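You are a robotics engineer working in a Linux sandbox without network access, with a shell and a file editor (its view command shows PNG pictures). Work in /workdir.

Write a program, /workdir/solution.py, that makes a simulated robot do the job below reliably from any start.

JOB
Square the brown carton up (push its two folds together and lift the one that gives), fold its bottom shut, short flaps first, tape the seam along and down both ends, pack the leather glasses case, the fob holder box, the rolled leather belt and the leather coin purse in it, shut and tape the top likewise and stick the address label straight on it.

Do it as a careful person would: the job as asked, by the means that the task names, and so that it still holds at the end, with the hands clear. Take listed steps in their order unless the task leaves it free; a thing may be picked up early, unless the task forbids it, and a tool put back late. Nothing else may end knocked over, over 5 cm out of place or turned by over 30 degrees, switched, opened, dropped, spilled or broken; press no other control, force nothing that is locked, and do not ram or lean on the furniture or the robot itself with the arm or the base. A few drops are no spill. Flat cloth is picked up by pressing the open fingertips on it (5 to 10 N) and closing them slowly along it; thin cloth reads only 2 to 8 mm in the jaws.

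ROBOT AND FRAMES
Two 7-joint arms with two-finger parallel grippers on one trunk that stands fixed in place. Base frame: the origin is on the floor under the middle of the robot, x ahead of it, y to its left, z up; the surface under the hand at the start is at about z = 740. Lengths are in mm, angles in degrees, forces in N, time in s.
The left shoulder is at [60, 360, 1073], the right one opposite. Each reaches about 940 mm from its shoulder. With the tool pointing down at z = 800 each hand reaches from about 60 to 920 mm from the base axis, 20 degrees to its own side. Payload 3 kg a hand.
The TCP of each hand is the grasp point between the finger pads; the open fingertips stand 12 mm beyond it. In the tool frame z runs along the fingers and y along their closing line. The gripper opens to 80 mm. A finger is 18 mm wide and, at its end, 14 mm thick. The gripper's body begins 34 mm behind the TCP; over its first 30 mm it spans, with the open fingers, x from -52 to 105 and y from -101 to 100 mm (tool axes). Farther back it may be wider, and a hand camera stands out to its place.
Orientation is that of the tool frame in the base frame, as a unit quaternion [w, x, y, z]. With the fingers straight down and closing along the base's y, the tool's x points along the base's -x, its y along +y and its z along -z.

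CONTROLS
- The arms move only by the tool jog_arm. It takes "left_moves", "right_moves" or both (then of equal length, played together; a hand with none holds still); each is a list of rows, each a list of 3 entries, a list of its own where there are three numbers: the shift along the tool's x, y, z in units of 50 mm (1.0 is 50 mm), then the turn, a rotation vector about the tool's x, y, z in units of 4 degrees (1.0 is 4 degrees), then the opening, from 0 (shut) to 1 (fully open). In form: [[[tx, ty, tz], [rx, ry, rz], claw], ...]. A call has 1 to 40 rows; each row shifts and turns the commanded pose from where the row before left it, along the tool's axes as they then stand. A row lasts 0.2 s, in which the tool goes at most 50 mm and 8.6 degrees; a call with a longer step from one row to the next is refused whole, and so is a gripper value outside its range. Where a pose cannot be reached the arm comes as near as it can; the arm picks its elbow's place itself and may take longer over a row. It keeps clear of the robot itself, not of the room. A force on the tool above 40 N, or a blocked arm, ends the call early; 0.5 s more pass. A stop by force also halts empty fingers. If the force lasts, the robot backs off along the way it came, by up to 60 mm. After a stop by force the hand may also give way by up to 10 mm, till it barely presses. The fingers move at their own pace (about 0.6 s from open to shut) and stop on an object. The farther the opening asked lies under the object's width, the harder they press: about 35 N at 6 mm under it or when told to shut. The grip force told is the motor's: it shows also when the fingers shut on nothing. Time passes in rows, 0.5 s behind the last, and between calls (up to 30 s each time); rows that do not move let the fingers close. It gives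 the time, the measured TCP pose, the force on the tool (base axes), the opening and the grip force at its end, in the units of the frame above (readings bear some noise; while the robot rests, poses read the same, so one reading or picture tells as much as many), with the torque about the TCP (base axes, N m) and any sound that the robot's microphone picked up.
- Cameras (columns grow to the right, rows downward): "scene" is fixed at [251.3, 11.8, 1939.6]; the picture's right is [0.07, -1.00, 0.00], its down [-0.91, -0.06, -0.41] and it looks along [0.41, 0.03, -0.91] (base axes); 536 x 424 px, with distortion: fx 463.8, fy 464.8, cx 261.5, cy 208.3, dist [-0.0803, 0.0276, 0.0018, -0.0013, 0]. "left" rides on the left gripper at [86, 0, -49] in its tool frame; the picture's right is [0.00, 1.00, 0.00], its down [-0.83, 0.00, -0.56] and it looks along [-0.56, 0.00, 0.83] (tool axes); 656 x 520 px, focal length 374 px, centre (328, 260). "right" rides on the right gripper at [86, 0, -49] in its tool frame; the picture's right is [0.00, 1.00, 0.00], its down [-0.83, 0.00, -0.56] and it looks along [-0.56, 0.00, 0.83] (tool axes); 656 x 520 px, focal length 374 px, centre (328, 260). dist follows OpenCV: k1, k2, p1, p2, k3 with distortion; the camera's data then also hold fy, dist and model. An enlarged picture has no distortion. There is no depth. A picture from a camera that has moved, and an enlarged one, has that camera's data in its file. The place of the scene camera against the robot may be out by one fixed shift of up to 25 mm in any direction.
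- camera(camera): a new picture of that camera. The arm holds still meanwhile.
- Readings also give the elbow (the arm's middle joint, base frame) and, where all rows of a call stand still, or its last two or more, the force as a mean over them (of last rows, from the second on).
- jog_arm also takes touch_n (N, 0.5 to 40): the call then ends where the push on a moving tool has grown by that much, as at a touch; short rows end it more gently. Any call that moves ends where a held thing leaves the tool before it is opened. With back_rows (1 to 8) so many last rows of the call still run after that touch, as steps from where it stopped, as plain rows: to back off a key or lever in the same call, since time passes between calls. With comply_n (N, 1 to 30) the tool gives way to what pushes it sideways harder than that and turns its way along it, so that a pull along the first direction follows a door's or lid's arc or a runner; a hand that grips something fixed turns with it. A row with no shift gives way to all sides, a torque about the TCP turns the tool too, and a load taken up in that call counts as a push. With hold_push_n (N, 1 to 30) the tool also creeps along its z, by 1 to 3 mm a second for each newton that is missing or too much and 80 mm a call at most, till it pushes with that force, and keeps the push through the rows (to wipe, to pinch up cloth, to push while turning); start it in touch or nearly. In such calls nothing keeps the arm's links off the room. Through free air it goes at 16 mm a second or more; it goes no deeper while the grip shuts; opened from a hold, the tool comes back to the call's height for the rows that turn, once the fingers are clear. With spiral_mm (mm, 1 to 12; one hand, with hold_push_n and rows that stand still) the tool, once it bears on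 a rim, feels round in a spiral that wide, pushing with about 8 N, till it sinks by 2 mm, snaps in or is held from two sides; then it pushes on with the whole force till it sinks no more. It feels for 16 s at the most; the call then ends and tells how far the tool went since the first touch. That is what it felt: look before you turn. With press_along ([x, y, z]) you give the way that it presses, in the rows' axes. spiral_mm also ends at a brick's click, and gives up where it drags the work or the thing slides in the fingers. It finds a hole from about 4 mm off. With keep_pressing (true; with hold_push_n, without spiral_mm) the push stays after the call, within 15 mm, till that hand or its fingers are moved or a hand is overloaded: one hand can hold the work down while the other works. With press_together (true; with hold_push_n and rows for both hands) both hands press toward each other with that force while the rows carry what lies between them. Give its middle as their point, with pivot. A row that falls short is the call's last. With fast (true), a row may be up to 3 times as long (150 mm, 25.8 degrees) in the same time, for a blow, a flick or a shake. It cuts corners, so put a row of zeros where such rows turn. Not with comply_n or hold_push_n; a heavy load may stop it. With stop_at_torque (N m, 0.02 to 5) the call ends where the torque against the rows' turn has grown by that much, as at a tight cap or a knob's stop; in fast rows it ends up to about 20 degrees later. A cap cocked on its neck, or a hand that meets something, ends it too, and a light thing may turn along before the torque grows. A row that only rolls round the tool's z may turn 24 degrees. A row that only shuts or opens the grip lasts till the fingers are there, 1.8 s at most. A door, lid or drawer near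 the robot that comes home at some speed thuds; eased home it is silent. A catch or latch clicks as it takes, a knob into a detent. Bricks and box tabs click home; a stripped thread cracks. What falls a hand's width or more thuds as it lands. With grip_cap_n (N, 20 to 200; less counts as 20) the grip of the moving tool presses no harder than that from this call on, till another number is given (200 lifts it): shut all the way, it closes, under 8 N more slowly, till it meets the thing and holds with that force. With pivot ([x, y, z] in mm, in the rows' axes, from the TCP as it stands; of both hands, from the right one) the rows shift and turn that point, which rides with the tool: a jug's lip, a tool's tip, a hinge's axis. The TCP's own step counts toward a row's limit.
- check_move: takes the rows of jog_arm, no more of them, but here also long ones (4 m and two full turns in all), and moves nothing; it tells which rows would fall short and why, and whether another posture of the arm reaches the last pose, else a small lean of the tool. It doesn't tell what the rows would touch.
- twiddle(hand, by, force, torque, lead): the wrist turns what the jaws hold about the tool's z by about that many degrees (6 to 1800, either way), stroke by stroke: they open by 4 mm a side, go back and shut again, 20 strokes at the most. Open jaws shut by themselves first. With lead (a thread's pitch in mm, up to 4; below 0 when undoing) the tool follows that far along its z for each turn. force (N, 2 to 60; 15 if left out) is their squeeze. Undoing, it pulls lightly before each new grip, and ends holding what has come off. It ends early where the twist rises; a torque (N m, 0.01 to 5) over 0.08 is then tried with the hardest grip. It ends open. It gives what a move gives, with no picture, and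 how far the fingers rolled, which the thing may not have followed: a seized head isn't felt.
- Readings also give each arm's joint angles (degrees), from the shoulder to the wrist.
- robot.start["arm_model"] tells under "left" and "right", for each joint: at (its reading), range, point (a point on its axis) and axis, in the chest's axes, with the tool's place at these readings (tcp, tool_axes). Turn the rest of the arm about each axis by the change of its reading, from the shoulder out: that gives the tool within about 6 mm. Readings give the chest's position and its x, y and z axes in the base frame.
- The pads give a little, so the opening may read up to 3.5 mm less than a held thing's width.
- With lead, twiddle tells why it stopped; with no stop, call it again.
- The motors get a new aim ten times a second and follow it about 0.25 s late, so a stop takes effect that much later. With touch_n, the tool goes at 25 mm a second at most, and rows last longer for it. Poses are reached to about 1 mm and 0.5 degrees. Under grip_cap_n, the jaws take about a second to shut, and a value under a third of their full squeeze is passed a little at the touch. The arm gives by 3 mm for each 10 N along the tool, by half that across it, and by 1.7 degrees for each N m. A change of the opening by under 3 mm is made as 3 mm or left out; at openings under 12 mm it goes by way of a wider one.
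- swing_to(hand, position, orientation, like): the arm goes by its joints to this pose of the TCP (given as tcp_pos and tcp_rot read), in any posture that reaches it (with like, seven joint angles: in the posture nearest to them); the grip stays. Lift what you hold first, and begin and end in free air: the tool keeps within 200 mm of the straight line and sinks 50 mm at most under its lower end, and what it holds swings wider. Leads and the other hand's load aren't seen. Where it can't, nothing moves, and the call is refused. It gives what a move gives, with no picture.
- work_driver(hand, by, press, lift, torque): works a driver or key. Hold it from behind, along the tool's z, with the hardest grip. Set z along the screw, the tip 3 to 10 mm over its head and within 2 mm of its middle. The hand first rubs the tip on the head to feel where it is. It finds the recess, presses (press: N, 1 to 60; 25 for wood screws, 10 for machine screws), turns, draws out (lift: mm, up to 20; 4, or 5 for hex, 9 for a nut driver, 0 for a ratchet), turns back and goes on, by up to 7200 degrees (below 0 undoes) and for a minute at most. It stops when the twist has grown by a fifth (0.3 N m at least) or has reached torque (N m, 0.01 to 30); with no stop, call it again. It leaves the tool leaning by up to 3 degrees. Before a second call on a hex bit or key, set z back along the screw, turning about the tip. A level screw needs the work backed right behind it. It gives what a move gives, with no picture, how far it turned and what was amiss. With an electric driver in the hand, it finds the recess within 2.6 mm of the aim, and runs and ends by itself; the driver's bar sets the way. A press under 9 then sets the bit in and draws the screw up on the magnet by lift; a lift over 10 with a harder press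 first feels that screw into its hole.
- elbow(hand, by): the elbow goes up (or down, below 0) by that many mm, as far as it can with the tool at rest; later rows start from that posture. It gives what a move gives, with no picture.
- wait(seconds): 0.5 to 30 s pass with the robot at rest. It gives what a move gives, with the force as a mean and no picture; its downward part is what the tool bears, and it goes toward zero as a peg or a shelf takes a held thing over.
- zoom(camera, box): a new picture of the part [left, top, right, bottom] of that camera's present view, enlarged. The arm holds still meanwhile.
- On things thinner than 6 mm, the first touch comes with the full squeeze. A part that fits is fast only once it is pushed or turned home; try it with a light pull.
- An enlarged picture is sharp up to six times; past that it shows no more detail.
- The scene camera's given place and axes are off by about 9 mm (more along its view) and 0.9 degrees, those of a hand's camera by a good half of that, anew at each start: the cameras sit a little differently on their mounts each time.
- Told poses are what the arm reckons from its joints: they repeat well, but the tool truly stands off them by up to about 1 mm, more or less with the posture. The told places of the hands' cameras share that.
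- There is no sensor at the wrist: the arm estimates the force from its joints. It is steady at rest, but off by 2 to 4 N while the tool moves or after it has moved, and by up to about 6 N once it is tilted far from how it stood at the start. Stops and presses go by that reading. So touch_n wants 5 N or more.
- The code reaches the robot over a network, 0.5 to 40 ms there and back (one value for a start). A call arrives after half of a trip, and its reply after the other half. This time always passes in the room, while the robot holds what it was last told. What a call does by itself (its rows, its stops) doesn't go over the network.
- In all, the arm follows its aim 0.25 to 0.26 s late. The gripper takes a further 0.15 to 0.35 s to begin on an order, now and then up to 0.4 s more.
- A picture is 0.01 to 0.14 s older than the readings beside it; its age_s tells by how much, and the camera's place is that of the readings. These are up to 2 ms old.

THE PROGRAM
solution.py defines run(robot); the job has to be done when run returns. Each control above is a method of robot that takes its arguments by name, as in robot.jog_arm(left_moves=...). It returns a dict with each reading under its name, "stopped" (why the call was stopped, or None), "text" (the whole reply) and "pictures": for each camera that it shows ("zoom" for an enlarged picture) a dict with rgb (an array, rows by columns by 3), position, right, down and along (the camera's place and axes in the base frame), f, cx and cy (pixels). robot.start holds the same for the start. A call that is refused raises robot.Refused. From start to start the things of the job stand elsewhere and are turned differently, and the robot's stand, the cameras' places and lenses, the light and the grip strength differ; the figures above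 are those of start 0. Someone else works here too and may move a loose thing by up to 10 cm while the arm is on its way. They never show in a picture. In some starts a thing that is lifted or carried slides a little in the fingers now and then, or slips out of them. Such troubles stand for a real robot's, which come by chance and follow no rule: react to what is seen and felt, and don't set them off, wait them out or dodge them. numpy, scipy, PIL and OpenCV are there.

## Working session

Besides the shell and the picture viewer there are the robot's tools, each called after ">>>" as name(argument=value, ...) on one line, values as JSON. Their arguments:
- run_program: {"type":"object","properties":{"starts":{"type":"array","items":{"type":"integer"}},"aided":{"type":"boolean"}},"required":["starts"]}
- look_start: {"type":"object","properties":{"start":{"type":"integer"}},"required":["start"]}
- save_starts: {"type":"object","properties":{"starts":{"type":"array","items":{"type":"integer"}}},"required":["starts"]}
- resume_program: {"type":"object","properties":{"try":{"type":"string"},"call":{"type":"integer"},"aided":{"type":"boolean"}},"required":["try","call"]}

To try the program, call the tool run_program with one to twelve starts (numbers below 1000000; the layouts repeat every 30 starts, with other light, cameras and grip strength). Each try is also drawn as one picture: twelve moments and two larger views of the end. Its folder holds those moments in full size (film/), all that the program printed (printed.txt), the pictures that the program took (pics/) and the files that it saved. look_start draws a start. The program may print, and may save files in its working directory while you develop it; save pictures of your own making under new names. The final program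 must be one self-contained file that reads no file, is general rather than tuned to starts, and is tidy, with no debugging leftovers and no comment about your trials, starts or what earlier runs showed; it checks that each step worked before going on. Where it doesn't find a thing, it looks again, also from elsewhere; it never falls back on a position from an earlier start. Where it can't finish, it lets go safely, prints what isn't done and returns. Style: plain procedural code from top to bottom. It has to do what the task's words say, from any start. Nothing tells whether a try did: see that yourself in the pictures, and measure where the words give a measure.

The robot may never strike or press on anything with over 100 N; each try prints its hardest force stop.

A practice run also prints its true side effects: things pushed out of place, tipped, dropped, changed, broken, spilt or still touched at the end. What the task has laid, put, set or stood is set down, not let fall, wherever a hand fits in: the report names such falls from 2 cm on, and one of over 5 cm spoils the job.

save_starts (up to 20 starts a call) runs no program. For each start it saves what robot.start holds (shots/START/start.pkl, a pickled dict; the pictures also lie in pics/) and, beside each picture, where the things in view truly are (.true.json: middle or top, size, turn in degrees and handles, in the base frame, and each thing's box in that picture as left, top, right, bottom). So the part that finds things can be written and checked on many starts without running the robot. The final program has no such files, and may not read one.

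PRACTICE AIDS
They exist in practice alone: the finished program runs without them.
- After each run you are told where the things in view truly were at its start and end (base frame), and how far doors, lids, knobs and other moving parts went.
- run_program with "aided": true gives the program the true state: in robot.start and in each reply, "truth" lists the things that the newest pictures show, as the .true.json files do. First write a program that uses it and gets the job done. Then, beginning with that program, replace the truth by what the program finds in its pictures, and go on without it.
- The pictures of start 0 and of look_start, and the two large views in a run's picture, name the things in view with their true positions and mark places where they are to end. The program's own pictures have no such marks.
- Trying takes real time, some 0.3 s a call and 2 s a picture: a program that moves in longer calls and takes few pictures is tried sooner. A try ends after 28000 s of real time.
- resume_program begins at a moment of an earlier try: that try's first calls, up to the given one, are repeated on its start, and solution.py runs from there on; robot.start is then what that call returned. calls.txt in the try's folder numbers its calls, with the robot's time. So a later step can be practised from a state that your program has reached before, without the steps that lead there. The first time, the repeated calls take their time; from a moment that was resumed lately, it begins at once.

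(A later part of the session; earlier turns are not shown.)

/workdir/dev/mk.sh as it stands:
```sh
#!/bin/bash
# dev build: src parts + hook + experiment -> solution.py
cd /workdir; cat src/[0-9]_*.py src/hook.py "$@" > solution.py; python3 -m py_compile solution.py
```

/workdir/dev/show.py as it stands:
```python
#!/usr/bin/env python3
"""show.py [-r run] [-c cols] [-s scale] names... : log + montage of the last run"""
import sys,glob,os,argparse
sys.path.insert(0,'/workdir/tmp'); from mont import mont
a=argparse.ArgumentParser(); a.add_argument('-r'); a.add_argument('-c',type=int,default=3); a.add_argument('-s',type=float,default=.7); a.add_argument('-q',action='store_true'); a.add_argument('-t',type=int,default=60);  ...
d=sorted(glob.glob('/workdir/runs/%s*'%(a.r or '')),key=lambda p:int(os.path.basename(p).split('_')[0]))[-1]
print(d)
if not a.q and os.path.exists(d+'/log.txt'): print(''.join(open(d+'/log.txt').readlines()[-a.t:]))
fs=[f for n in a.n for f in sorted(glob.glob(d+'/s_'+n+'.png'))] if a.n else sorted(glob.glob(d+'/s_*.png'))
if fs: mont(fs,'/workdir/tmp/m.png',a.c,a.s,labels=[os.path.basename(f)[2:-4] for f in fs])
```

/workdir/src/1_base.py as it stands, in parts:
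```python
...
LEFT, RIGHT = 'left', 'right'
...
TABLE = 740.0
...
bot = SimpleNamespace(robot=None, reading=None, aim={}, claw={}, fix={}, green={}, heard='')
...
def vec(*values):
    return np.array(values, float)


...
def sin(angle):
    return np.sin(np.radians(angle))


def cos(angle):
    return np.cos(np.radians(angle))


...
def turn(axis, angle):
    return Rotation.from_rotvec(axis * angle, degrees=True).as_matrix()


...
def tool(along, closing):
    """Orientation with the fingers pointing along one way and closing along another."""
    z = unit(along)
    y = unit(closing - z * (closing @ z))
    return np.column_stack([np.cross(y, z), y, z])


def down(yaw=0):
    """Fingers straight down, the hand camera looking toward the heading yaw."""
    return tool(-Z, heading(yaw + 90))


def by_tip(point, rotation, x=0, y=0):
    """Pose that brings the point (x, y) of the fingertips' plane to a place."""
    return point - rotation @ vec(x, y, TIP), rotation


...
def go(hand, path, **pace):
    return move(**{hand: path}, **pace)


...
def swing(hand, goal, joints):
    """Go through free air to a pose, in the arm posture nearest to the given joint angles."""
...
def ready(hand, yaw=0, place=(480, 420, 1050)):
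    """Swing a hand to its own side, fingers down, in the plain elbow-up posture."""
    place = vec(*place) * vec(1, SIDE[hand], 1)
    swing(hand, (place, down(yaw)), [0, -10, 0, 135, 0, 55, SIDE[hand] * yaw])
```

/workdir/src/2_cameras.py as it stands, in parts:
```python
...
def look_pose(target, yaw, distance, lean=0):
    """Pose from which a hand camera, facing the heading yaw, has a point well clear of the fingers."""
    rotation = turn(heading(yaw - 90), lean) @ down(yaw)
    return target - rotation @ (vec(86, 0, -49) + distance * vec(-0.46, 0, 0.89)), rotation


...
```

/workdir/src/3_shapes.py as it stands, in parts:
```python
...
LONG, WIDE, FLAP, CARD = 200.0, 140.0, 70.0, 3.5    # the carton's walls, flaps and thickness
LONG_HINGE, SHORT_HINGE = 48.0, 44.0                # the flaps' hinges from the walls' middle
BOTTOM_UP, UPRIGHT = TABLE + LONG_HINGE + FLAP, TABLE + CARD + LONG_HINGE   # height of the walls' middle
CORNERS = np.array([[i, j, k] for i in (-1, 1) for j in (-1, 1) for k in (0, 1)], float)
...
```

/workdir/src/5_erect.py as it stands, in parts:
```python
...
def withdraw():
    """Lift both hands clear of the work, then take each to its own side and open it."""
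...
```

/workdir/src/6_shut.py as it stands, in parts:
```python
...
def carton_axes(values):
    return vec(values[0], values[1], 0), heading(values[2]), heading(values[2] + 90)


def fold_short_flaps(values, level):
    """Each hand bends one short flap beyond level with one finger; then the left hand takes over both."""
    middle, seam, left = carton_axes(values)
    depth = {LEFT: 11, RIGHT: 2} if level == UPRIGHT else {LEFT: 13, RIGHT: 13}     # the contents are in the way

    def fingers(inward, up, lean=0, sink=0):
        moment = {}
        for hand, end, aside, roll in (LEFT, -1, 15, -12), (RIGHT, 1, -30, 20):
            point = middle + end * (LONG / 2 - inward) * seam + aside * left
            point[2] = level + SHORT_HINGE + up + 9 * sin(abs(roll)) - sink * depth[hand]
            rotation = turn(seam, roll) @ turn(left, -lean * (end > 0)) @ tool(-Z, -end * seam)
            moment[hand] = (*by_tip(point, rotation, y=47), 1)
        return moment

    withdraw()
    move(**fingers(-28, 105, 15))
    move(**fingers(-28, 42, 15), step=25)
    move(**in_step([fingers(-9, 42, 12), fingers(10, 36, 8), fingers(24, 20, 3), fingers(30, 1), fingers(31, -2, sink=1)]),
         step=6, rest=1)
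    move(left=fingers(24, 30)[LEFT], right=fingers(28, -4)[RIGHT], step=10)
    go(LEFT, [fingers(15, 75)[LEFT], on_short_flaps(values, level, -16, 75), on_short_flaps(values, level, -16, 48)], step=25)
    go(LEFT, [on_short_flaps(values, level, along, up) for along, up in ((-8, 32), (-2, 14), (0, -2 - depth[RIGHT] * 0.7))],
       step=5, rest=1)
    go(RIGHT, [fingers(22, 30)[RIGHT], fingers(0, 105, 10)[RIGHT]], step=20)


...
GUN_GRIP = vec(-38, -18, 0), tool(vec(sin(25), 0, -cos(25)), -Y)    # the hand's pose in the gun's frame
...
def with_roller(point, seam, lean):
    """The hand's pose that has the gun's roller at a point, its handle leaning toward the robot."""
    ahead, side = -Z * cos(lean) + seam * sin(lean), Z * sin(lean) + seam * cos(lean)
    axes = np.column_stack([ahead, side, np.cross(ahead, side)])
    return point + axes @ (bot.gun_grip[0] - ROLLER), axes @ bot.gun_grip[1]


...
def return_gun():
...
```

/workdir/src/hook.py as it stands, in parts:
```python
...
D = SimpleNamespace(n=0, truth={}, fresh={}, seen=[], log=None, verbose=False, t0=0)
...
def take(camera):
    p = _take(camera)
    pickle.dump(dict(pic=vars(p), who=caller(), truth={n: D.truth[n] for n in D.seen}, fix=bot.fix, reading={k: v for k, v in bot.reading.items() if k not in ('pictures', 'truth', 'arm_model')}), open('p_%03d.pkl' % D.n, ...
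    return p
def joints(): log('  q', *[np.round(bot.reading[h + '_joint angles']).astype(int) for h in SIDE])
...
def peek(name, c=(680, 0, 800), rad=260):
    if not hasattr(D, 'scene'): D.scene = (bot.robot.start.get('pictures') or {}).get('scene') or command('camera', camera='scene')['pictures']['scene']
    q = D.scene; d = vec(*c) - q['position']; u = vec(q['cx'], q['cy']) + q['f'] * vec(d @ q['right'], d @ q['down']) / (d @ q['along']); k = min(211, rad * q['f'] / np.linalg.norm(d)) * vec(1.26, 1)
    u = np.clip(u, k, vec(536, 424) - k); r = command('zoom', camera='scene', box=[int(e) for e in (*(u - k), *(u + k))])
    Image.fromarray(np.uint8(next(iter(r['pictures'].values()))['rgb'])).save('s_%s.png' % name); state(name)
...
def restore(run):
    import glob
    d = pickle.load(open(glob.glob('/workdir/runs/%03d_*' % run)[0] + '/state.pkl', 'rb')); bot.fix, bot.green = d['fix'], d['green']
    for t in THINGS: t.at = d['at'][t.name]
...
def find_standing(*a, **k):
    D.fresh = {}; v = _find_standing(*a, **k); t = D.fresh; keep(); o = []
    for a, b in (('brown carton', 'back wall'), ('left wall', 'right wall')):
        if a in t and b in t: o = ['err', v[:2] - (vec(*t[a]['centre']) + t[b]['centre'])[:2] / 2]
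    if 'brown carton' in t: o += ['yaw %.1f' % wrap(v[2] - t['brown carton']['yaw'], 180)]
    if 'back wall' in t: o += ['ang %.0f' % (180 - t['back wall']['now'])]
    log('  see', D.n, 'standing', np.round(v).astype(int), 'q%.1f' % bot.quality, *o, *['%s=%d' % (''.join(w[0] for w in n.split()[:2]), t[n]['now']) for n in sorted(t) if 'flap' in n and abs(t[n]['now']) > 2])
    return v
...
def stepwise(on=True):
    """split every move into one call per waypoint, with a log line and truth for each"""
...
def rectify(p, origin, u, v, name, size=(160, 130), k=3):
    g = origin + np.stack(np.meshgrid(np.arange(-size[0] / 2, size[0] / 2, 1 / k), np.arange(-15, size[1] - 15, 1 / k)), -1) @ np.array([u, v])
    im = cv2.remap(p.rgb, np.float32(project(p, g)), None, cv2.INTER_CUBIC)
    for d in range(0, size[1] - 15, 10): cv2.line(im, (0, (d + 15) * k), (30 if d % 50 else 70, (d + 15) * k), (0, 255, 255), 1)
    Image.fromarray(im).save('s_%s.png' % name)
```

>>> resume_program(try="076_start4", call=435, aided=true)

```text
start 4: the program ran to its end; ended at 766 s after 10 calls; force stops 0; side effects: none; picture: runs/077_start4/film.png
truly, at the start (base frame, mm): brown carton middle [712.0, 93.0, 742.0], turned -81.0 degrees; leather glasses case middle [825.0, 335.0, 761.0], turned -93.0 degrees; brown carton inside top [670.0, 86.0, 813.0], turned -81.0 degrees; fob holder box middle [730.0, 335.0, 763.0], turned -86.0 degrees; rolled leather belt middle [635.0, 385.0, 760.0], turned 120.0 degrees; leather coin purse middle [638.0, 285.0, 757.0], turned -2.0 degrees; address label middle [773.0, -411.0, 815.0], turned -112.0 degrees; brown carton back bottom flap middle [650.0, -58.0, 751.0], turned to 0.0 degrees (shut 90.0, open 0.0);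 brown carton right bottom flap middle [659.0, -88.0, 744.0], turned to -0.0 degrees (shut 90.0, open 0.0); brown carton back wall middle [733.0, -46.0, 751.0], turned to 178.0 degrees (shut 90.0, open 0.0); red tape gun middle [725.0, -253.0, 769.0], turned 3.0 degrees; brown carton front bottom flap middle [629.0, 80.0, 742.0], turned to 0.0 degrees (shut 90.0, open 0.0); brown carton left bottom flap middle [628.0, 110.0, 748.0], turned to 0.0 degrees (shut 90.0, open 0.0); brown carton back top flap middle [816.0, -33.0, 751.0], turned to 0.0 degrees (shut 90.0, open 0.0); brown carton left wall middle [707.0, 122.0, 748.0], turned to 2.0 degrees (shut 90.0, open 0.0)
truly, at the end (base frame, mm): brown carton middle [654.0, 43.0, 790.0], turned -2.0 degrees; leather glasses case middle [646.0, -34.0, 762.0], turned 179.0 degrees; fob holder box middle [607.0, -31.0, 794.0], turned 179.0 degrees; rolled leather belt middle [691.0, -34.0, 791.0], turned 164.0 degrees; leather coin purse middle [694.0, -33.0, 816.0], turned -1.0 degrees; address label middle [773.0, -411.0, 815.0], turned -112.0 degrees; order board middle [730.0, 335.0, 743.0], turned -90.0 degrees; label feeder middle [797.0, -421.0, 777.0], turned -112.0 degrees; red tape gun middle [729.0, -252.0, 769.0], turned 3.0 degrees; brown carton back wall middle [650.0, -101.0, 790.0], turned to 90.1 degrees (shut 90.0, open 0.0); brown carton back top flap middle [651.0, -65.0, 838.0], turned to 90.3 degrees (shut 90.0, open 0.0)
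truly, parts that move: brown carton back bottom flap turns from 90 (shut) to 0 (open) degrees: 0 at the start, 0 to 90.2 on the way, 90 at the end; brown carton right bottom flap turns from 90 (shut) to 0 (open) degrees: -0 at the start, -0 to 89.8 on the way, 89.7 at the end; brown carton back wall turns from 90 (shut) to 0 (open) degrees: 178 at the start, 90.1 to 178 on the way, 90.1 at the end; brown carton front bottom flap turns from 90 (shut) to 0 (open) degrees: 0 at the start, 0 to 90.2 on the way, 90 at the end; brown carton left bottom flap turns from 90 (shut) to 0 (open) degrees: 0 at the start, 0 to 89.8 on the way, 89.7 at the end; brown carton back top flap turns from 90 (shut) to 0 (open) degrees: 0 at the start, -3.9 to 90.3 on the way, 90.3 at the end; brown carton left wall turns from 90 (shut) to 0 (open) degrees: 2 at the start, 2 to 89.9 on the way, 89.9 at the end; brown carton front top flap turns from 90 (shut) to 0 (open) degrees: -3.6 at the start, -3.6 to 90.3 on the way, 90.3 at the end
```

```bash
cd /workdir; python3 dev/show.py -c 3 -s 0.8
```

```text
/workdir/runs/077_start4
1 withdraw:514 l (606 240 1116) e(-0 -0 0) F(1 0 0) o80 
1 withdraw:514 r (606 -240 1116) e(0 0 -0) F(1 2 -0) o80 
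  q [ -7 -20  -1 143   0  57  -8] [   5   21    5  100   -2   58 -169]
4 main:1258 r (775 -33 968) e(-0 1 -1) F(1 -0 -0) o80 
  q [ -7 -20  -1 143   0  57  -8] [  20   55    9   50   -7   76 -153]
6 main:1260 r (700 -249 1000) e(-0 1 -0) F(0 1 -0) o80 
8 main:1263 r (462 -27 1008) e(0 -0 -0) F(-0 0 -0) o80 
  q [ -7 -20  -1 143   0  57  -8] [  5  -5  37 137 -11  37  50]
real s 14 robot s 766 calls 10
```

View /workdir/tmp/m.png

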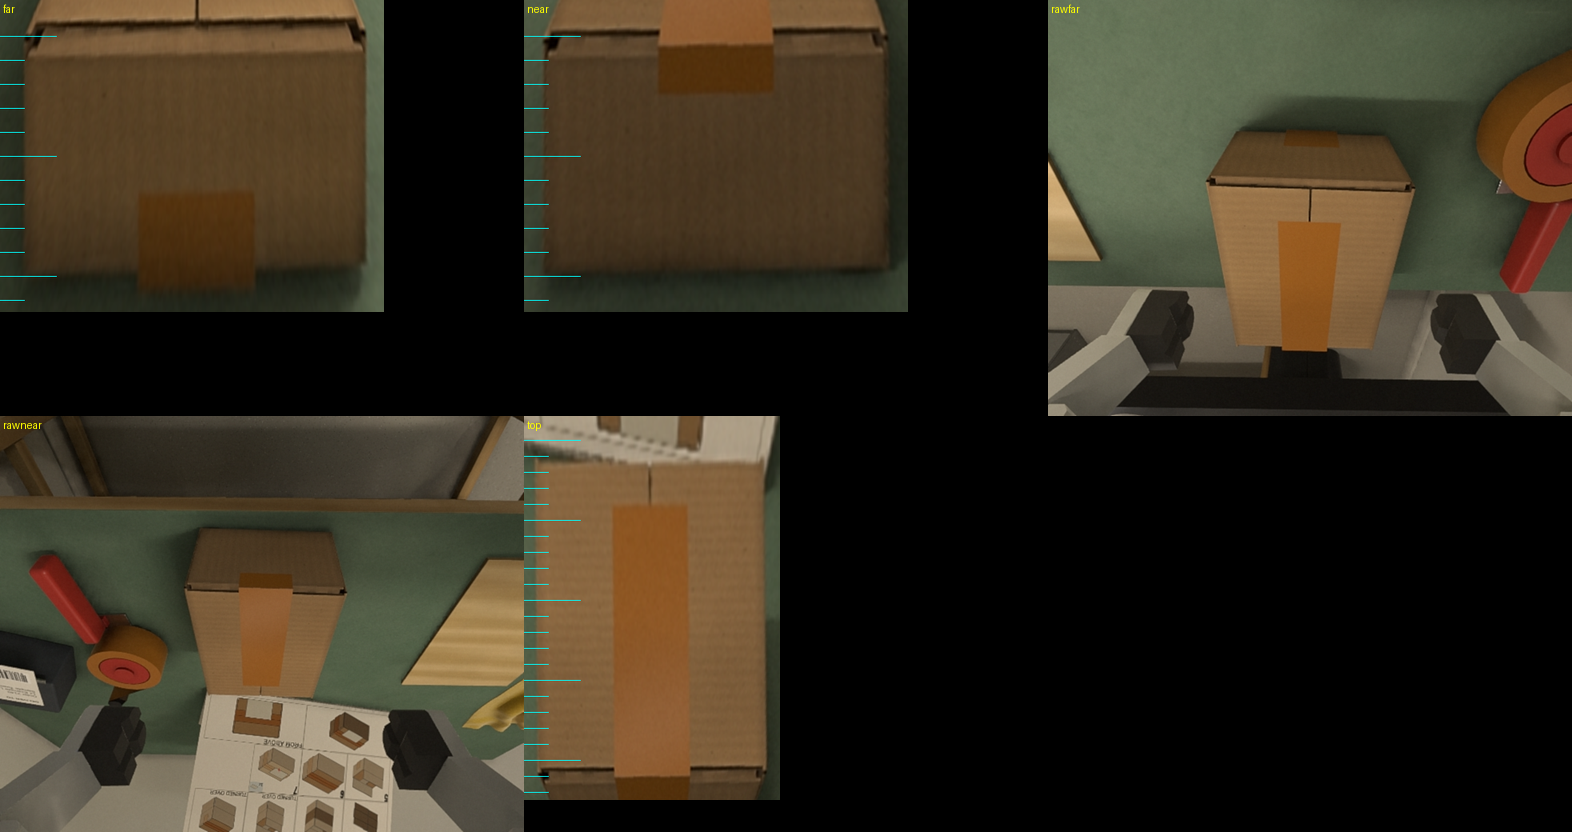

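```bash
cd /workdir; cat dev/e11.py dev/tp.py; cat runs/037_*/log.txt | cut -c1-170; grep -n "lay_tape\|heard" runs/066_*/log.txt | cut -c1-120 | head -40
```

```text
def main():
    peek('0',rad=330); snap('right'); gun_fit()
    M,s,w=box_truth(); T=911
    shift(L,[0,0,-3],tag='l',hold=2)
    def at(a,z,th): return gun_pose(M+s*a+Z*z,-s,th)
    go(R_,*at(100,T-50,0),tag='touch',touch_n=5,step=4)
    a=(S.cmd[R_][0]-at(0,T-50,0)[0])@s; log('a',a)
    snap('right'); gun_fit(); tapes()
    go(R_,*at(110,T-50,0),tag='press',hold=3,step=3)
    go(R_,*at(110,T-5,0),tag='up',hold=2,step=4); snap('left','1l'); tapes()
    move(right=[at(103.5+8*cosd(b),T+8*sind(b),0) for b in (0,30,60,90)],tag='corner',step=3,hold=2); snap('left','2l'); tapes()
    go(R_,*at(60,T+7,-5),tag='top',hold=2,step=4); snap('left','3l'); tapes(); peek('3')
    move(left=[(S.cmd[L][0]+Z*50,None),(S.cmd[L][0]+Z*70+w*200,None)],step=15); peek('4'); tapes()
    go(R_,*at(-20,T+7,-25),tag='top',hold=2,step=4); peek('5'); tapes(); snap('right'); gun_fit()
ROLLER=V(142,-51,0)
def box_truth():
    t=S.truth['brown carton']; w=S.truth['back wall']
    a,b=V(*t['centre']),V(*w['centre']); s=rot(Z,t['yaw'])@X
    if s[0]<0: s=-s
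    M=(a+b)/2; return V(M[0],M[1],0),s,np.cross(Z,s)
def gun_fit(tag=''):
    t=S.truth['red tape gun']; p,R=pose(R_)
    c=R.T@(V(*t['centre'])-p); d=c-R.T@(V(*t['handles'][0])-p)
    x=unit(d*[1,0,1]); y=-Y; G=np.column_stack([x,y,np.cross(x,y)])
    S.GR=G.T; S.GP=-G.T@c
    log('  gun',tag,'gam %.1f'%np.degrees(np.arctan2(x[2],x[0])),S.GP,'d',d,'F',force(R_),'T',S.r['right_torque'])
def gun_pose(roller,travel,th):
    a=np.radians(th); x=-Z*np.cos(a)+travel*np.sin(a); y=-Z*np.sin(a)-travel*np.cos(a)
    G=np.column_stack([x,y,np.cross(x,y)])
    return V(*roller)+G@(S.GP-ROLLER),G@S.GR
def tapes():
    for n in S.seen:
        if 'tape' in n and n!='red tape gun': log('   ',S.truth[n])
  ## 2 0 @699,83,859 y151.0 t90 bbf=86 bw=92 fbf=86 lbf=89 rbf=89
  gun  gam 25.6 [-39.6 -16.9  -1.3] d [ 84.8 -16.9  40.7] F [ 3.6 -0.9 -4.1] T [0.25, 0.22, 0.47]
4 l l (601 54 921) e(0 -0 1|0) F(1 3 12) o63
5 touch r (790 -50 1043) e(10 -8 0|1) F(4 -4 -3) o22
    ! stopped in row 10 (right hand): the force on the tool changed by as much as was asked; the commanded pose now  ['heard: rip']
a 112.65537269043534
  gun  gam 25.3 [-39.3 -17.6  -0.8] d [ 84.4 -18.1  39.9] F [ 3.7 -3.8 -2.7] T [0.01, -0.05, 0.38]
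7 press r (788 -48 1043) e(1 -1 1|0) F(7 -6 -3) o22
8 up r (789 -48 1089) e(1 -0 2|0) F(5 -3 -1) o22
    !  ['heard: rip, rip']
10 corner r (783 -45 1102) e(2 -1 2|0) F(5 -1 0) o22
12 top r (729 -13 1106) e(-0 2 4|2) F(1 -1 5) o23
    !  ['heard: rip, rip']
  ## 14 3 @693,85,859 y152.0 t90 bbf=88 bw=90 fbf=88 lbf=89 rbf=89
  ## 16 4 @693,85,859 y152.0 t90 bbf=88 bw=90 fbf=88 lbf=89 rbf=89
17 top r (604 55 1103) e(0 1 6|1) F(2 -1 5) o22
    !  ['heard: rip, rip, rip, rip']
  ## 18 5 @693,86,859 y152.0 t90 bbf=89 bw=90 fbf=88 lbf=89 rbf=89
  gun  gam 25.3 [-41.  -16.4  -1.1] d [ 84.2 -17.6  39.7] F [ 1.8 -0.7  5.1] T [-0.14, -0.02, 0.36]
2:12 lay_tape:872 r (687 -273 988) e(-1 -0 -1) F(0 1 -6) o22 
4:14 lay_tape:872 r (742 -191 1123) e(1 -1 -0) F(2 4 -3) o22 
6:16 lay_tape:873 l (590 -39 1044) e(-0 -1 -0) F(-0 2 -0) o68 
8:18 lay_tape:873 l (590 -39 986) e(0 -1 0) F(-1 1 1) o68 
10:20 lay_tape:874 l (591 -39 936) e(1 -1 4) F(-0 1 10) o67 
12:22 lay_tape:874 l (591 -39 926) e(1 -1 4) F(-0 3 10) o36 
14:24 lay_tape:874 l (591 -40 922) e(1 -2 10) F(-2 3 20) o36 
16:26 lay_tape:875 r (783 -31 1114) e(-0 0 1) F(5 4 -2) o22 
18:28 lay_tape:875 r (810 -30 1051) e(-1 0 0) F(1 3 -2) o22 
20:31 lay_tape:877 r (800 -31 1052) e(2 -0 2) F(5 3 -2) o22 
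22:33 lay_tape:878 r (798 -31 1092) e(1 -0 1) F(3 3 -2) o22 
24:35 lay_tape:878 r (799 -31 1098) e(0 -0 -1) F(2 3 -3) o22 
26:37 lay_tape:878 r (793 -32 1104) e(1 -0 0) F(3 3 -2) o22 
28:39 lay_tape:878 r (784 -32 1102) e(0 -0 0) F(3 3 -2) o22 
30:41 lay_tape:878 r (776 -32 1100) e(0 0 2) F(4 2 2) o22 
32:  ! 43 ['heard: rip, rip']
33:43 lay_tape:878 r (745 -32 1100) e(-1 0 3) F(4 4 7) o22 
35:45 lay_tape:879 l (591 -38 964) e(0 -0 -0) F(0 1 -0) o36 
37:47 lay_tape:879 l (583 162 994) e(-0 0 -0) F(-0 -1 -0) o80 
39:49 lay_tape:879 l (638 144 986) e(0 -0 0) F(0 0 0) o80 
41:51 lay_tape:879 l (642 25 945) e(1 -0 -1) F(1 1 0) o80 
43:53 lay_tape:880 l (642 24 924) e(0 -1 10) F(-4 2 21) o80 
45:  ! 55 ['heard: rip, rip, rip, rip']
46:55 lay_tape:881 r (587 -39 1097) e(-1 -0 2) F(4 2 5) o22 
48:  ! 57 ['heard: rip, rip']
49:57 lay_tape:881 r (472 -43 1081) e(-1 -0 2) F(3 2 4) o22 
51:59 lay_tape:882 r (466 -42 1082) e(0 0 1) F(1 3 -2) o22 
53:61 lay_tape:882 r (456 -42 1077) e(0 0 1) F(3 2 -2) o22 
55:63 lay_tape:882 r (446 -43 1070) e(0 0 1) F(4 3 -0) o22 
57:65 lay_tape:882 r (439 -43 1062) e(0 0 1) F(2 3 1) o22 
59:67 lay_tape:882 r (438 -44 986) e(-1 0 1) F(0 3 -4) o22 
61:69 lay_tape:886 r (446 -43 994) e(-2 0 2) F(-7 2 1) o22 
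63:71 lay_tape:886 r (452 -43 999) e(-4 0 3) F(-8 1 1) o22 
65:73 lay_tape:886 r (462 -42 1006) e(-6 1 4) F(-17 -1 10) o22 
67:75 lay_tape:886 r (473 -41 1014) e(-7 1 7) F(-20 1 16) o22 
69:77 lay_tape:889 r (436 -44 1004) e(-0 -0 1) F(3 2 -3) o22 
71:79 lay_tape:889 r (454 -43 1123) e(-0 -0 1) F(3 2 -3) o22 
73:81 lay_tape:890 l (642 25 965) e(0 0 -1) F(1 1 -1) o80 
75:83 lay_tape:890 l (635 224 1046) e(-0 -0 0) F(0 -0 0) o80 
78:  ! 87 ['heard: snap']
```

```bash
cd /workdir; cat > dev/x3.py <<'E'
def inspect(v, level):
    middle, seam, left = carton_axes(v); top=level+LONG_HINGE+CARD; wall=LONG/2+CARD
    D.verbose=False
    withdraw(); ready(LEFT)
    swing(RIGHT, (vec(700,-250,1000),down(180)), [10, 10, 1, 115, 0, 50, -170])
    far=middle+wall*seam+top*Z
    go(RIGHT, look_pose(far-30*Z, 180, 230, -0), rest=1)
    p=take(RIGHT); rectify(p,far,left,-Z,'far')
    go(RIGHT, (vec(700,-250,1060),down(180)))
    near=middle-wall*seam+top*Z
    go(LEFT, look_pose(near-10*Z, 0, 270, 15), rest=1)
    p=take(LEFT); rectify(p,near,-left,-Z,'near')
    rectify(p,near+ (2*wall)*seam,-left,-seam,'top',size=(160,240),k=2)
def main():
    restore(72); bot.gun_grip=GUN_GRIP
    values=vec(651,-35,0,90,32,89,32,89); level=UPRIGHT
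    middle, seam, left = carton_axes(values)
    top, wall = level + LONG_HINGE + CARD + 1, LONG / 2 + CARD
    def roller(along, up, lean=0):
        return with_roller(middle + along * seam + (top + up) * Z, seam, lean)
    def on_both(up, claw, aside=0):
        point = middle - 70 * seam + aside * left + (top + up) * Z
        return (*by_tip(point, turn(left, -12) @ tool(-Z, left), x=9), claw)
    def beside(up, aside=0):
        point = middle - 10 * seam + (62 + aside) * left + (top + up) * Z
        return (*by_tip(point, tool(-Z * cos(33) - left * sin(33), seam), x=9), 1)
    bot.aim[LEFT]=on_both(-11,.2)[:2]; bot.claw[LEFT]=.2; bot.aim[RIGHT]=roller(wall+20,-40)
    stepwise(1)
    go(RIGHT,[roller(wall+a,-40) for a in (14,10,7,5,3,1)],step=3,rest=2); peek('pressed')
    go(RIGHT,[roller(wall+2,u) for u in (-30,-20,-10,0)],step=4)
    go(RIGHT, [roller(wall + along, up) for along, up in ((5, 7), (0, 10), (-6, 9), (-15, 6), (-30,5),(-45, 5))], step=4)
    stepwise(0); go(LEFT, [on_both(40, 0.2), on_both(70, 1, 200), beside(60, 120), beside(20)], step=30)
    go(LEFT, beside(-13), step=6, rest=1); peek('beside'); stepwise(1)
    go(RIGHT, [roller(-20, 5, 25), roller(-96, 5, 38)], step=6, sweep=3); peek('top')
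    go(RIGHT, [roller(-wall - 6 * sin(a), 6 * cos(a), 38 + a / 13) for a in (30, 60, 90)]
       + [roller(-wall - 3, -d, 45) for d in (10,20,30,40,50,60)], step=4, sweep=2, rest=1); joints(); peek('down')
    go(RIGHT, [roller(-wall - 45, -60, 45), roller(-wall - 80, -60, 25), roller(-wall - 120, -60, 5)], step=8, sweep=3)
    stepwise(0)
    go(RIGHT, roller(-wall - 90, 30, 5), step=25)
    go(LEFT, [beside(40), beside(120, 200)], step=30)
    return_gun()
    v=find_standing(level, vec(*values[:4], 90, 90, 90, 90)); inspect(v,level)
E
dev/mk.sh dev/x3.py
```

```text
(no output)
```

>>> resume_program(try="076_start4", call=413, aided=true)

```text
start 4: the program ran to its end; ended at 725 s after 30 calls; force stops 1, the hardest at 46 N; side effects: carton front top is still touched; tape gun is still touched; picture: runs/078_start4/film.png
truly, at the start (base frame, mm): brown carton middle [712.0, 93.0, 742.0], turned -81.0 degrees; leather glasses case middle [825.0, 335.0, 761.0], turned -93.0 degrees; brown carton inside top [670.0, 86.0, 813.0], turned -81.0 degrees; fob holder box middle [730.0, 335.0, 763.0], turned -86.0 degrees; rolled leather belt middle [635.0, 385.0, 760.0], turned 120.0 degrees; leather coin purse middle [638.0, 285.0, 757.0], turned -2.0 degrees; address label middle [773.0, -411.0, 815.0], turned -112.0 degrees; brown carton back bottom flap middle [650.0, -58.0, 751.0], turned to 0.0 degrees (shut 90.0, open 0.0); brown carton right bottom flap middle [659.0, -88.0, 744.0], turned to -0.0 degrees (shut 90.0, open 0.0); brown carton back wall middle [733.0, -46.0, 751.0], turned to 178.0 degrees (shut 90.0, open 0.0); red tape gun middle [725.0, -253.0, 769.0], turned 3.0 degrees; brown carton front bottom flap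 middle [629.0, 80.0, 742.0], turned to 0.0 degrees (shut 90.0, open 0.0); brown carton left bottom flap middle [628.0, 110.0, 748.0], turned to 0.0 degrees (shut 90.0, open 0.0); brown carton back top flap middle [816.0, -33.0, 751.0], turned to 0.0 degrees (shut 90.0, open 0.0); brown carton left wall middle [707.0, 122.0, 748.0], turned to 2.0 degrees (shut 90.0, open 0.0)
truly, at the end (base frame, mm): brown carton middle [657.0, 43.0, 790.0], turned -1.0 degrees; leather glasses case middle [649.0, -34.0, 762.0], turned 179.0 degrees; fob holder box middle [611.0, -31.0, 794.0], turned 179.0 degrees; rolled leather belt middle [695.0, -33.0, 791.0], turned 164.0 degrees; leather coin purse middle [697.0, -32.0, 816.0], turned -1.0 degrees; address label middle [773.0, -411.0, 815.0], turned -112.0 degrees; brown carton front top flap middle [656.0, 7.0, 838.0], turned to 90.3 degrees (shut 90.0, open 0.0); red tape gun middle [477.0, -34.0, 978.0], turned -1.0 degrees; brown carton left top flap middle [590.0, -28.0, 834.0], turned to 90.0 degrees (shut 90.0, open 0.0); brown carton back top flap middle [655.0, -65.0, 838.0], turned to 90.3 degrees (shut 90.0, open 0.0); brown carton right top flap middle [722.0, -30.0, 834.0], turned to 90.0 degrees (shut 90.0, open 0.0); brown carton left wall middle [554.0, -27.0, 790.0], turned to 89.9 degrees (shut 90.0, open 0.0); brown carton left bottom flap middle [590.0, -28.0, 745.0], turned to 89.7 degrees (shut 90.0, open 0.0); brown carton right wall middle [758.0, -31.0, 790.0], turned to 89.9 degrees (shut 90.0, open 0.0); brown carton back wall middle [654.0, -101.0, 790.0], turned to 90.1 degrees (shut 90.0, open 0.0); brown carton right bottom flap middle [722.0, -30.0, 745.0], turned to 89.7 degrees (shut 90.0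, open 0.0)
truly, parts that move: brown carton back bottom flap turns from 90 (shut) to 0 (open) degrees: 0 at the start, 0 to 90.2 on the way, 90 at the end; brown carton right bottom flap turns from 90 (shut) to 0 (open) degrees: -0 at the start, -0 to 89.8 on the way, 89.7 at the end; brown carton back wall turns from 90 (shut) to 0 (open) degrees: 178 at the start, 90.1 to 178 on the way, 90.1 at the end; brown carton front bottom flap turns from 90 (shut) to 0 (open) degrees: 0 at the start, 0 to 90.2 on the way, 90 at the end; brown carton left bottom flap turns from 90 (shut) to 0 (open) degrees: 0 at the start, 0 to 89.8 on the way, 89.7 at the end; brown carton back top flap turns from 90 (shut) to 0 (open) degrees: 0 at the start, -3.9 to 90.3 on the way, 90.3 at the end; brown carton left wall turns from 90 (shut) to 0 (open) degrees: 2 at the start, 2 to 89.9 on the way, 89.9 at the end; brown carton front top flap turns from 90 (shut) to 0 (open) degrees: -3.6 at the start, -3.6 to 90.3 on the way, 90.3 at the end
```

```bash
cd /workdir; python3 dev/show.py -c 3 -s 0.8 far near top | sed 's/ [a-z][bt][f]=[0-9]*//g'
```

```text
/workdir/runs/078_start4
1 main:1278 r (802 -34 984) e(0 2 0) F(3 3 -2) o22 
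2 main:1278 r (798 -33 985) e(1 2 1) F(4 3 -2) o22 
3 main:1278 r (796 -34 985) e(2 1 1) F(5 3 -2) o22 
  ! 4 ['heard: rip']
4 main:1278 r (795 -34 985) e(2 1 1) F(7 3 -2) o22 
5 main:1278 r (793 -34 985) e(3 1 1) F(8 3 -1) o22 
6 main:1278 r (792 -35 985) e(3 0 1) F(9 3 -2) o22 
  ## 8 pressed @653,42,790 y-2.0 t90 bw=90
9 main:1279 r (792 -35 995) e(2 0 1) F(9 2 -3) o22 
  ! 10 ['heard: rip']
10 main:1279 r (792 -35 1004) e(2 0 0) F(8 2 -2) o22 
11 main:1279 r (792 -34 1015) e(3 0 1) F(8 3 -3) o22 
12 main:1279 r (791 -34 1025) e(1 1 1) F(5 3 -1) o22 
13 main:1280 r (793 -34 1031) e(1 1 -0) F(3 4 -3) o22 
14 main:1280 r (788 -34 1034) e(0 1 0) F(2 4 -2) o22 
15 main:1280 r (782 -34 1033) e(0 2 0) F(3 3 -2) o22 
16 main:1280 r (773 -34 1031) e(0 1 1) F(3 3 -1) o22 
  ! 17 ['heard: rip']
17 main:1280 r (758 -35 1031) e(1 0 2) F(4 3 3) o22 
  ! 18 ['heard: rip']
18 main:1280 r (743 -34 1031) e(0 1 2) F(3 3 5) o22 
20 main:1282 l (641 26 855) e(0 -0 9) F(-6 2 24) o79 
  ## 21 beside @653,42,790 y-2.0 t90 bw=90
  ! 22 ['heard: rip, rip, rip, rip']
22 main:1283 r (585 -36 1028) e(0 -1 2) F(4 3 4) o22 
  ! 23 ['heard: rip, rip']
23 main:1283 r (469 -36 1012) e(-1 -1 1) F(2 2 4) o22 
  ## 24 top @653,42,790 y-2.0 t90 bw=90
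25 main:1284 r (453 -36 1008) e(0 -1 0) F(2 3 -2) o22 
26 main:1284 r (445 -36 1002) e(-0 -1 0) F(3 3 -3) o22 
27 main:1284 r (438 -36 995) e(-0 -1 0) F(2 3 -2) o22 
28 main:1284 r (437 -35 993) e(-4 0 9) F(-14 2 21) o22 
  ! 29 ['stopped in row 4 (right hand): the force on the tool passed its limit at 46 N (the readings are from after the stop); the commanded pose is now the measured one']
  FAIL main:1284 [  24   -6    8  152  126   50 -201] [437.2 -33.1 990.6] F [ 3.2  2.8 -0.9]
FAILED stopped in row 4 (right hand): the force on the tool passed its limit at 46 N (the readings are from after the stop); the commanded pose is now the measured one
  ## 30 fail @657,43,790 y-1.0 t90 bw=90
real s 87 robot s 725 calls 30
```

View /workdir/tmp/m.png

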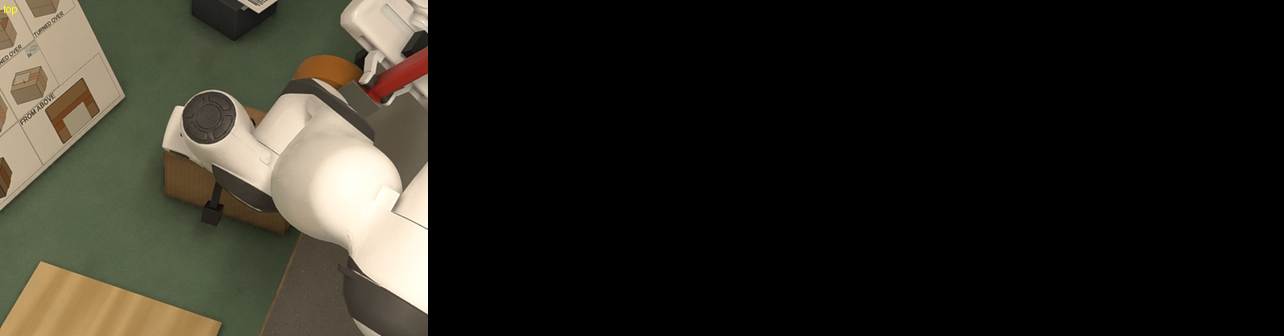

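```bash
cd /workdir
python3 - <<'E'
s=open('src/3_shapes.py').read()
s=s.replace("BOTTOM_UP, UPRIGHT = TABLE + LONG_HINGE + FLAP, TABLE + CARD + LONG_HINGE   # height of the walls' middle","UPRIGHT, BOTTOM_UP = TABLE + 50, TABLE + 119        # the height of the walls' middle\nLID = 50.0                                          # a shut end's face above it")
open('src/3_shapes.py','w').write(s)
s=open('src/6_shut.py').read()
s=s.replace("{LEFT: 11, RIGHT: 2} if level == UPRIGHT else {LEFT: 13, RIGHT: 13}","{LEFT: 10, RIGHT: 1} if level == UPRIGHT else {LEFT: 14, RIGHT: 14}")
open('src/6_shut.py','w').write(s)
s=open('dev/x3.py').read()
a=s.index("def main"); 
s=s[:a].replace("top=level+LONG_HINGE+CARD;","top=level+LID;")
open('dev/insp.py','w').write(s)
open('dev/x3.py','w').write('''def main():
    restore(72); bot.gun_grip=GUN_GRIP
    values=vec(651,-35,0,90,32,89,32,89); level=UPRIGHT
    middle, seam, left = carton_axes(values)
    top, wall = level + LID, LONG / 2 + CARD
    def roller(along, up, lean=0):
        return with_roller(middle + along * seam + (top + up) * Z, seam, lean)
    def beside(up, aside=0):
        point = middle - 10 * seam + (62 + aside) * left + (top + up) * Z
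        return (*by_tip(point, tool(-Z * cos(33) - left * sin(33), seam), x=9), 1)
    bot.aim[LEFT]=beside(-9)[:2]; bot.claw[LEFT]=1; bot.aim[RIGHT]=roller(-96,9,38)
    stepwise(1)
    go(RIGHT, [roller(-wall - a, u, l) for a,u,l in ((2,6,40),(8,0,43),(10,-10,45),(4,-20,46),(1,-30,47),(1,-40,48),(1,-50,48),(1,-60,48),(1,-70,48))], step=4, sweep=2, rest=1); joints(); peek('down')
    go(RIGHT, [roller(-wall - 45, -70, 48), roller(-wall - 80, -70, 25), roller(-wall - 120, -70, 5)], step=8, sweep=3)
    stepwise(0)
    go(RIGHT, roller(-wall - 90, 30, 5), step=25)
    go(LEFT, [beside(40), beside(120, 200)], step=30)
    return_gun()
    v=find_standing(level, vec(*values[:4], 90, 90, 90, 90)); inspect(v,level)
''')
E
dev/mk.sh dev/insp.py dev/x3.py; grep -n "" runs/078_start4/calls.txt | sed -n '435,438p'
```

```text
435:435 713.2 s jog_arm
436:436 717.7 s jog_arm
437:437 717.7 s zoom
438:438 719.6 s jog_arm
```

>>> resume_program(try="078_start4", call=437, aided=true)

```text
start 4: the program ran to its end; ended at 751 s after 19 calls; force stops 0; side effects: tape gun is still touched; picture: runs/079_start4/film.png
truly, at the start (base frame, mm): brown carton middle [712.0, 93.0, 742.0], turned -81.0 degrees; leather glasses case middle [825.0, 335.0, 761.0], turned -93.0 degrees; brown carton inside top [670.0, 86.0, 813.0], turned -81.0 degrees; fob holder box middle [730.0, 335.0, 763.0], turned -86.0 degrees; rolled leather belt middle [635.0, 385.0, 760.0], turned 120.0 degrees; leather coin purse middle [638.0, 285.0, 757.0], turned -2.0 degrees; address label middle [773.0, -411.0, 815.0], turned -112.0 degrees; brown carton back bottom flap middle [650.0, -58.0, 751.0], turned to 0.0 degrees (shut 90.0, open 0.0); brown carton right bottom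 flap middle [659.0, -88.0, 744.0], turned to -0.0 degrees (shut 90.0, open 0.0); brown carton back wall middle [733.0, -46.0, 751.0], turned to 178.0 degrees (shut 90.0, open 0.0); red tape gun middle [725.0, -253.0, 769.0], turned 3.0 degrees; brown carton front bottom flap middle [629.0, 80.0, 742.0], turned to 0.0 degrees (shut 90.0, open 0.0); brown carton left bottom flap middle [628.0, 110.0, 748.0], turned to 0.0 degrees (shut 90.0, open 0.0); brown carton back top flap middle [816.0, -33.0, 751.0], turned to 0.0 degrees (shut 90.0, open 0.0); brown carton left wall middle [707.0, 122.0, 748.0], turned to 2.0 degrees (shut 90.0, open 0.0)
truly, at the end (base frame, mm): brown carton middle [654.0, 42.0, 790.0], turned -1.0 degrees; leather coin purse middle [694.0, -33.0, 816.0], turned -1.0 degrees; address label middle [773.0, -411.0, 815.0], turned -112.0 degrees; red tape gun middle [728.0, -252.0, 819.0], turned 3.0 degrees; brown carton back wall middle [651.0, -101.0, 790.0], turned to 90.1 degrees (shut 90.0, open 0.0); label feeder middle [797.0, -421.0, 777.0], turned -112.0 degrees; brown carton back top flap middle [652.0, -66.0, 838.0], turned to 90.3 degrees (shut 90.0, open 0.0); brown carton right top flap middle [719.0, -31.0, 834.0], turned to 90.0 degrees (shut 90.0, open 0.0); brown carton front top flap middle [653.0, 7.0, 838.0], turned to 90.3 degrees (shut 90.0, open 0.0); brown carton left top flap middle [587.0, -28.0, 834.0], turned to 90.0 degrees (shut 90.0, open 0.0); order board middle [730.0, 335.0, 743.0], turned -90.0 degrees; brown carton left wall middle [551.0, -28.0, 790.0], turned to 89.9 degrees (shut 90.0, open 0.0)
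truly, parts that move: brown carton back bottom flap turns from 90 (shut) to 0 (open) degrees: 0 at the start, 0 to 0 on the way, 0 at the end; brown carton right bottom flap turns from 90 (shut) to 0 (open) degrees: -0 at the start, -0 to -0 on the way, -0 at the end; brown carton back wall turns from 90 (shut) to 0 (open) degrees: 178 at the start, 90.1 to 178 on the way, 90.1 at the end; brown carton front bottom flap turns from 90 (shut) to 0 (open) degrees: 0 at the start, 0 to 90 on the way, 90 at the end; brown carton left bottom flap turns from 90 (shut) to 0 (open) degrees: 0 at the start, 0 to 0 on the way, 0 at the end; brown carton back top flap turns from 90 (shut) to 0 (open) degrees: 0 at the start, 0 to 90.3 on the way, 90.3 at the end; brown carton left wall turns from 90 (shut) to 0 (open) degrees: 2 at the start, 2 to 89.9 on the way, 89.9 at the end; brown carton left top flap turns from 90 (shut) to 0 (open) degrees: 90 at the start, 90 to 90 on the way, 90 at the end
```

```bash
cd /workdir; python3 dev/show.py -c 4 -s 0.8 down far near top | sed 's/ [a-z][bt][f]=[0-9]*//g'
```

```text
/workdir/runs/079_start4
1 main:1276 r (454 -36 1006) e(-1 -1 1) F(-0 2 -1) o22 
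  ! 2 ['heard: rip']
2 main:1276 r (440 -36 994) e(-1 -1 0) F(-2 3 -0) o22 
3 main:1276 r (433 -37 981) e(-1 -2 -0) F(1 4 -2) o22 
  ! 4 ['heard: rip']
4 main:1276 r (436 -36 968) e(-1 -1 -0) F(-4 4 -2) o22 
5 main:1276 r (435 -36 956) e(-2 -1 -1) F(-2 4 -2) o22 [  23   -1    7  152  127   52 -204]
  ! 6 ['heard: rip']
6 main:1276 r (433 -36 944) e(-1 -1 -1) F(-1 3 -2) o22 
  ! 7 ['heard: snap, rip']
7 main:1276 r (433 -36 935) e(-1 -2 -0) F(-0 3 -3) o22 
  ! 8 ['heard: rip']
8 main:1276 r (434 -36 924) e(-1 -1 -1) F(-2 3 -2) o22 
9 main:1276 r (433 -37 914) e(-2 -2 -1) F(-1 3 -1) o22 
  q [-19  49  48 110  -5  23 -70] [ -64  -40  100  156  144   84 -188]
  ## 11 down @656,41,790 y-1.0 t90 bw=90
12 main:1277 r (392 -37 915) e(1 -2 0) F(2 2 -2) o22 
13 main:1277 r (422 -37 948) e(0 -2 1) F(2 4 -4) o22 
  ! 14 ['heard: snap']
14 main:1277 r (444 -36 952) e(-1 -1 0) F(3 2 -1) o22 
  ! 18 ['right hand out of reach, approached as far as the arm can: row 22 (row 22: joint 3, 7 at its end (1 is at the shoulder); short by 32.0 mm and 1.0 degrees)']
  FAIL return_gun:862 [-150  -36  164  120   45    3 -208] [ 690.2 -271.   820.2] F [ 1.2  0.9 -3.2]
FAILED a pose was out of reach
  ## 19 fail @654,42,790 y-1.0 t90 bw=90
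real s 58 robot s 751 calls 19
```

View /workdir/tmp/m.png

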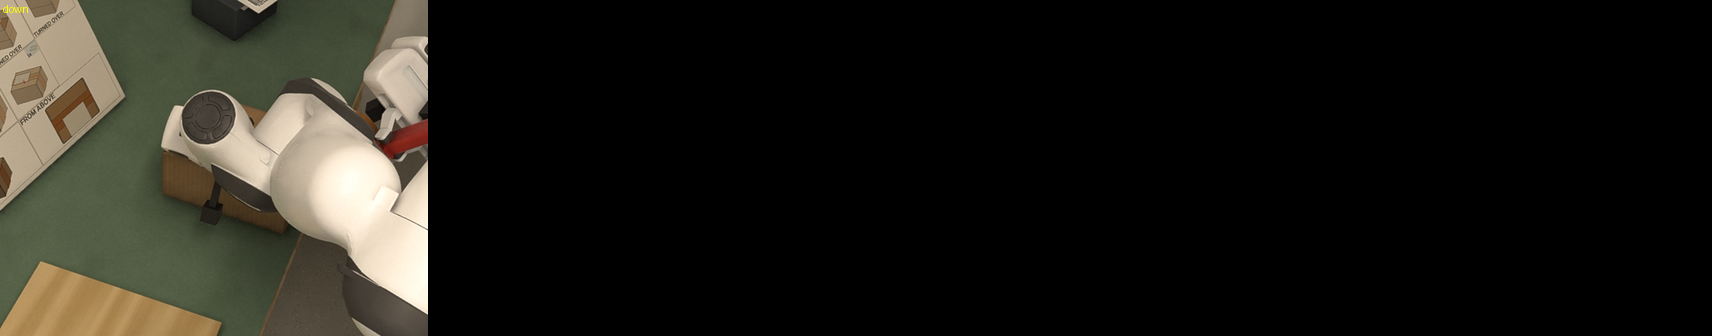

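```bash
cd /workdir; cat > dev/x3.py <<'E'
def main():
    restore(72)
    v=vec(653,-30,-1,90,90,90,90,90); level=UPRIGHT
    middle, seam, left = carton_axes(v); top=level+LID; wall=LONG/2+CARD
    ready(LEFT)
    near=middle-wall*seam+top*Z; far=middle+wall*seam+top*Z
    go(LEFT, look_pose(near-10*Z, 0, 270, 15), rest=1)
    p=take(LEFT); rectify(p,near,-left,-Z,'near')
    rectify(p,near+ (2*wall)*seam,-left,-seam,'top',size=(160,240),k=2)
    ready(LEFT)
    swing(LEFT, (vec(700,200,1000),down(-150)), [10, 10, 1, 115, 0, 50, -150])
    go(LEFT, (vec(775,30,970),down(-160)), rest=1)
    p=take(LEFT); rectify(p,far,left,-Z,'far'); joints()
E
dev/mk.sh dev/x3.py; tail -1 runs/079_start4/calls.txt
```

```text
456 750.6 s zoom
```

>>> resume_program(try="079_start4", call=456)

```text
start 4: the program ran to its end; ended at 764 s after 7 calls; force stops 0; side effects: tape gun is still touched; picture: runs/080_start4/film.png
truly, at the start (base frame, mm): brown carton middle [712.0, 93.0, 742.0], turned -81.0 degrees; leather glasses case middle [825.0, 335.0, 761.0], turned -93.0 degrees; brown carton inside top [670.0, 86.0, 813.0], turned -81.0 degrees; fob holder box middle [730.0, 335.0, 763.0], turned -86.0 degrees; rolled leather belt middle [635.0, 385.0, 760.0], turned 120.0 degrees; leather coin purse middle [638.0, 285.0, 757.0], turned -2.0 degrees; address label middle [773.0, -411.0, 815.0], turned -112.0 degrees; brown carton back bottom flap middle [650.0, -58.0, 751.0], turned to 0.0 degrees (shut 90.0, open 0.0); brown carton right bottom flap middle [659.0, -88.0, 744.0], turned to -0.0 degrees (shut 90.0, open 0.0); brown carton back wall middle [733.0, -46.0, 751.0], turned to 178.0 degrees (shut 90.0, open 0.0); red tape gun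 middle [725.0, -253.0, 769.0], turned 3.0 degrees; brown carton front bottom flap middle [629.0, 80.0, 742.0], turned to 0.0 degrees (shut 90.0, open 0.0); brown carton left bottom flap middle [628.0, 110.0, 748.0], turned to 0.0 degrees (shut 90.0, open 0.0); brown carton back top flap middle [816.0, -33.0, 751.0], turned to 0.0 degrees (shut 90.0, open 0.0); brown carton left wall middle [707.0, 122.0, 748.0], turned to 2.0 degrees (shut 90.0, open 0.0)
truly, at the end (base frame, mm): brown carton middle [654.0, 42.0, 790.0], turned -1.0 degrees; address label middle [773.0, -411.0, 815.0], turned -112.0 degrees; red tape gun middle [728.0, -252.0, 818.0], turned 3.0 degrees; brown carton right top flap middle [719.0, -31.0, 834.0], turned to 90.0 degrees (shut 90.0, open 0.0); brown carton back wall middle [651.0, -101.0, 790.0], turned to 90.1 degrees (shut 90.0, open 0.0); brown carton front top flap middle [653.0, 7.0, 838.0], turned to 90.3 degrees (shut 90.0, open 0.0); brown carton right wall middle [755.0, -32.0, 790.0], turned to 89.9 degrees (shut 90.0, open 0.0); label feeder middle [797.0, -421.0, 777.0], turned -112.0 degrees; brown carton back top flap middle [652.0, -66.0, 838.0], turned to 90.3 degrees (shut 90.0, open 0.0); brown carton right bottom flap middle [719.0, -31.0, 745.0], turned to 89.7 degrees (shut 90.0, open 0.0); brown carton left top flap middle [587.0, -28.0, 834.0], turned to 90.0 degrees (shut 90.0, open 0.0); brown carton left wall middle [551.0, -28.0, 790.0], turned to 89.9 degrees (shut 90.0, open 0.0); carton leaflet middle [1044.0, 41.0, 873.0], turned -105.0 degrees; order board middle [730.0, 335.0, 743.0], turned -90.0 degrees
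truly, parts that move: brown carton back bottom flap turns from 90 (shut) to 0 (open) degrees: 0 at the start, 0 to 0 on the way, 0 at the end; brown carton right bottom flap turns from 90 (shut) to 0 (open) degrees: -0 at the start, -0 to 89.7 on the way, 89.7 at the end; brown carton back wall turns from 90 (shut) to 0 (open) degrees: 178 at the start, 90.1 to 178 on the way, 90.1 at the end; brown carton front bottom flap turns from 90 (shut) to 0 (open) degrees: 0 at the start, 0 to 90 on the way, 90 at the end; brown carton left bottom flap turns from 90 (shut) to 0 (open) degrees: 0 at the start, 0 to 0 on the way, 0 at the end; brown carton back top flap turns from 90 (shut) to 0 (open) degrees: 0 at the start, 0 to 90.3 on the way, 90.3 at the end; brown carton left wall turns from 90 (shut) to 0 (open) degrees: 2 at the start, 2 to 89.9 on the way, 89.9 at the end; brown carton front top flap turns from 90 (shut) to 0 (open) degrees: 90.3 at the start, 90.3 to 90.3 on the way, 90.3 at the end
```

```bash
cd /workdir; python3 dev/show.py -c 4 -s 0.8 far near top
```

```text
/workdir/runs/080_start4
  q [  22   56    7   47   -6   77 -134] [-150  -36  164  120   45    3 -208]
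real s 15 robot s 764 calls 7
```

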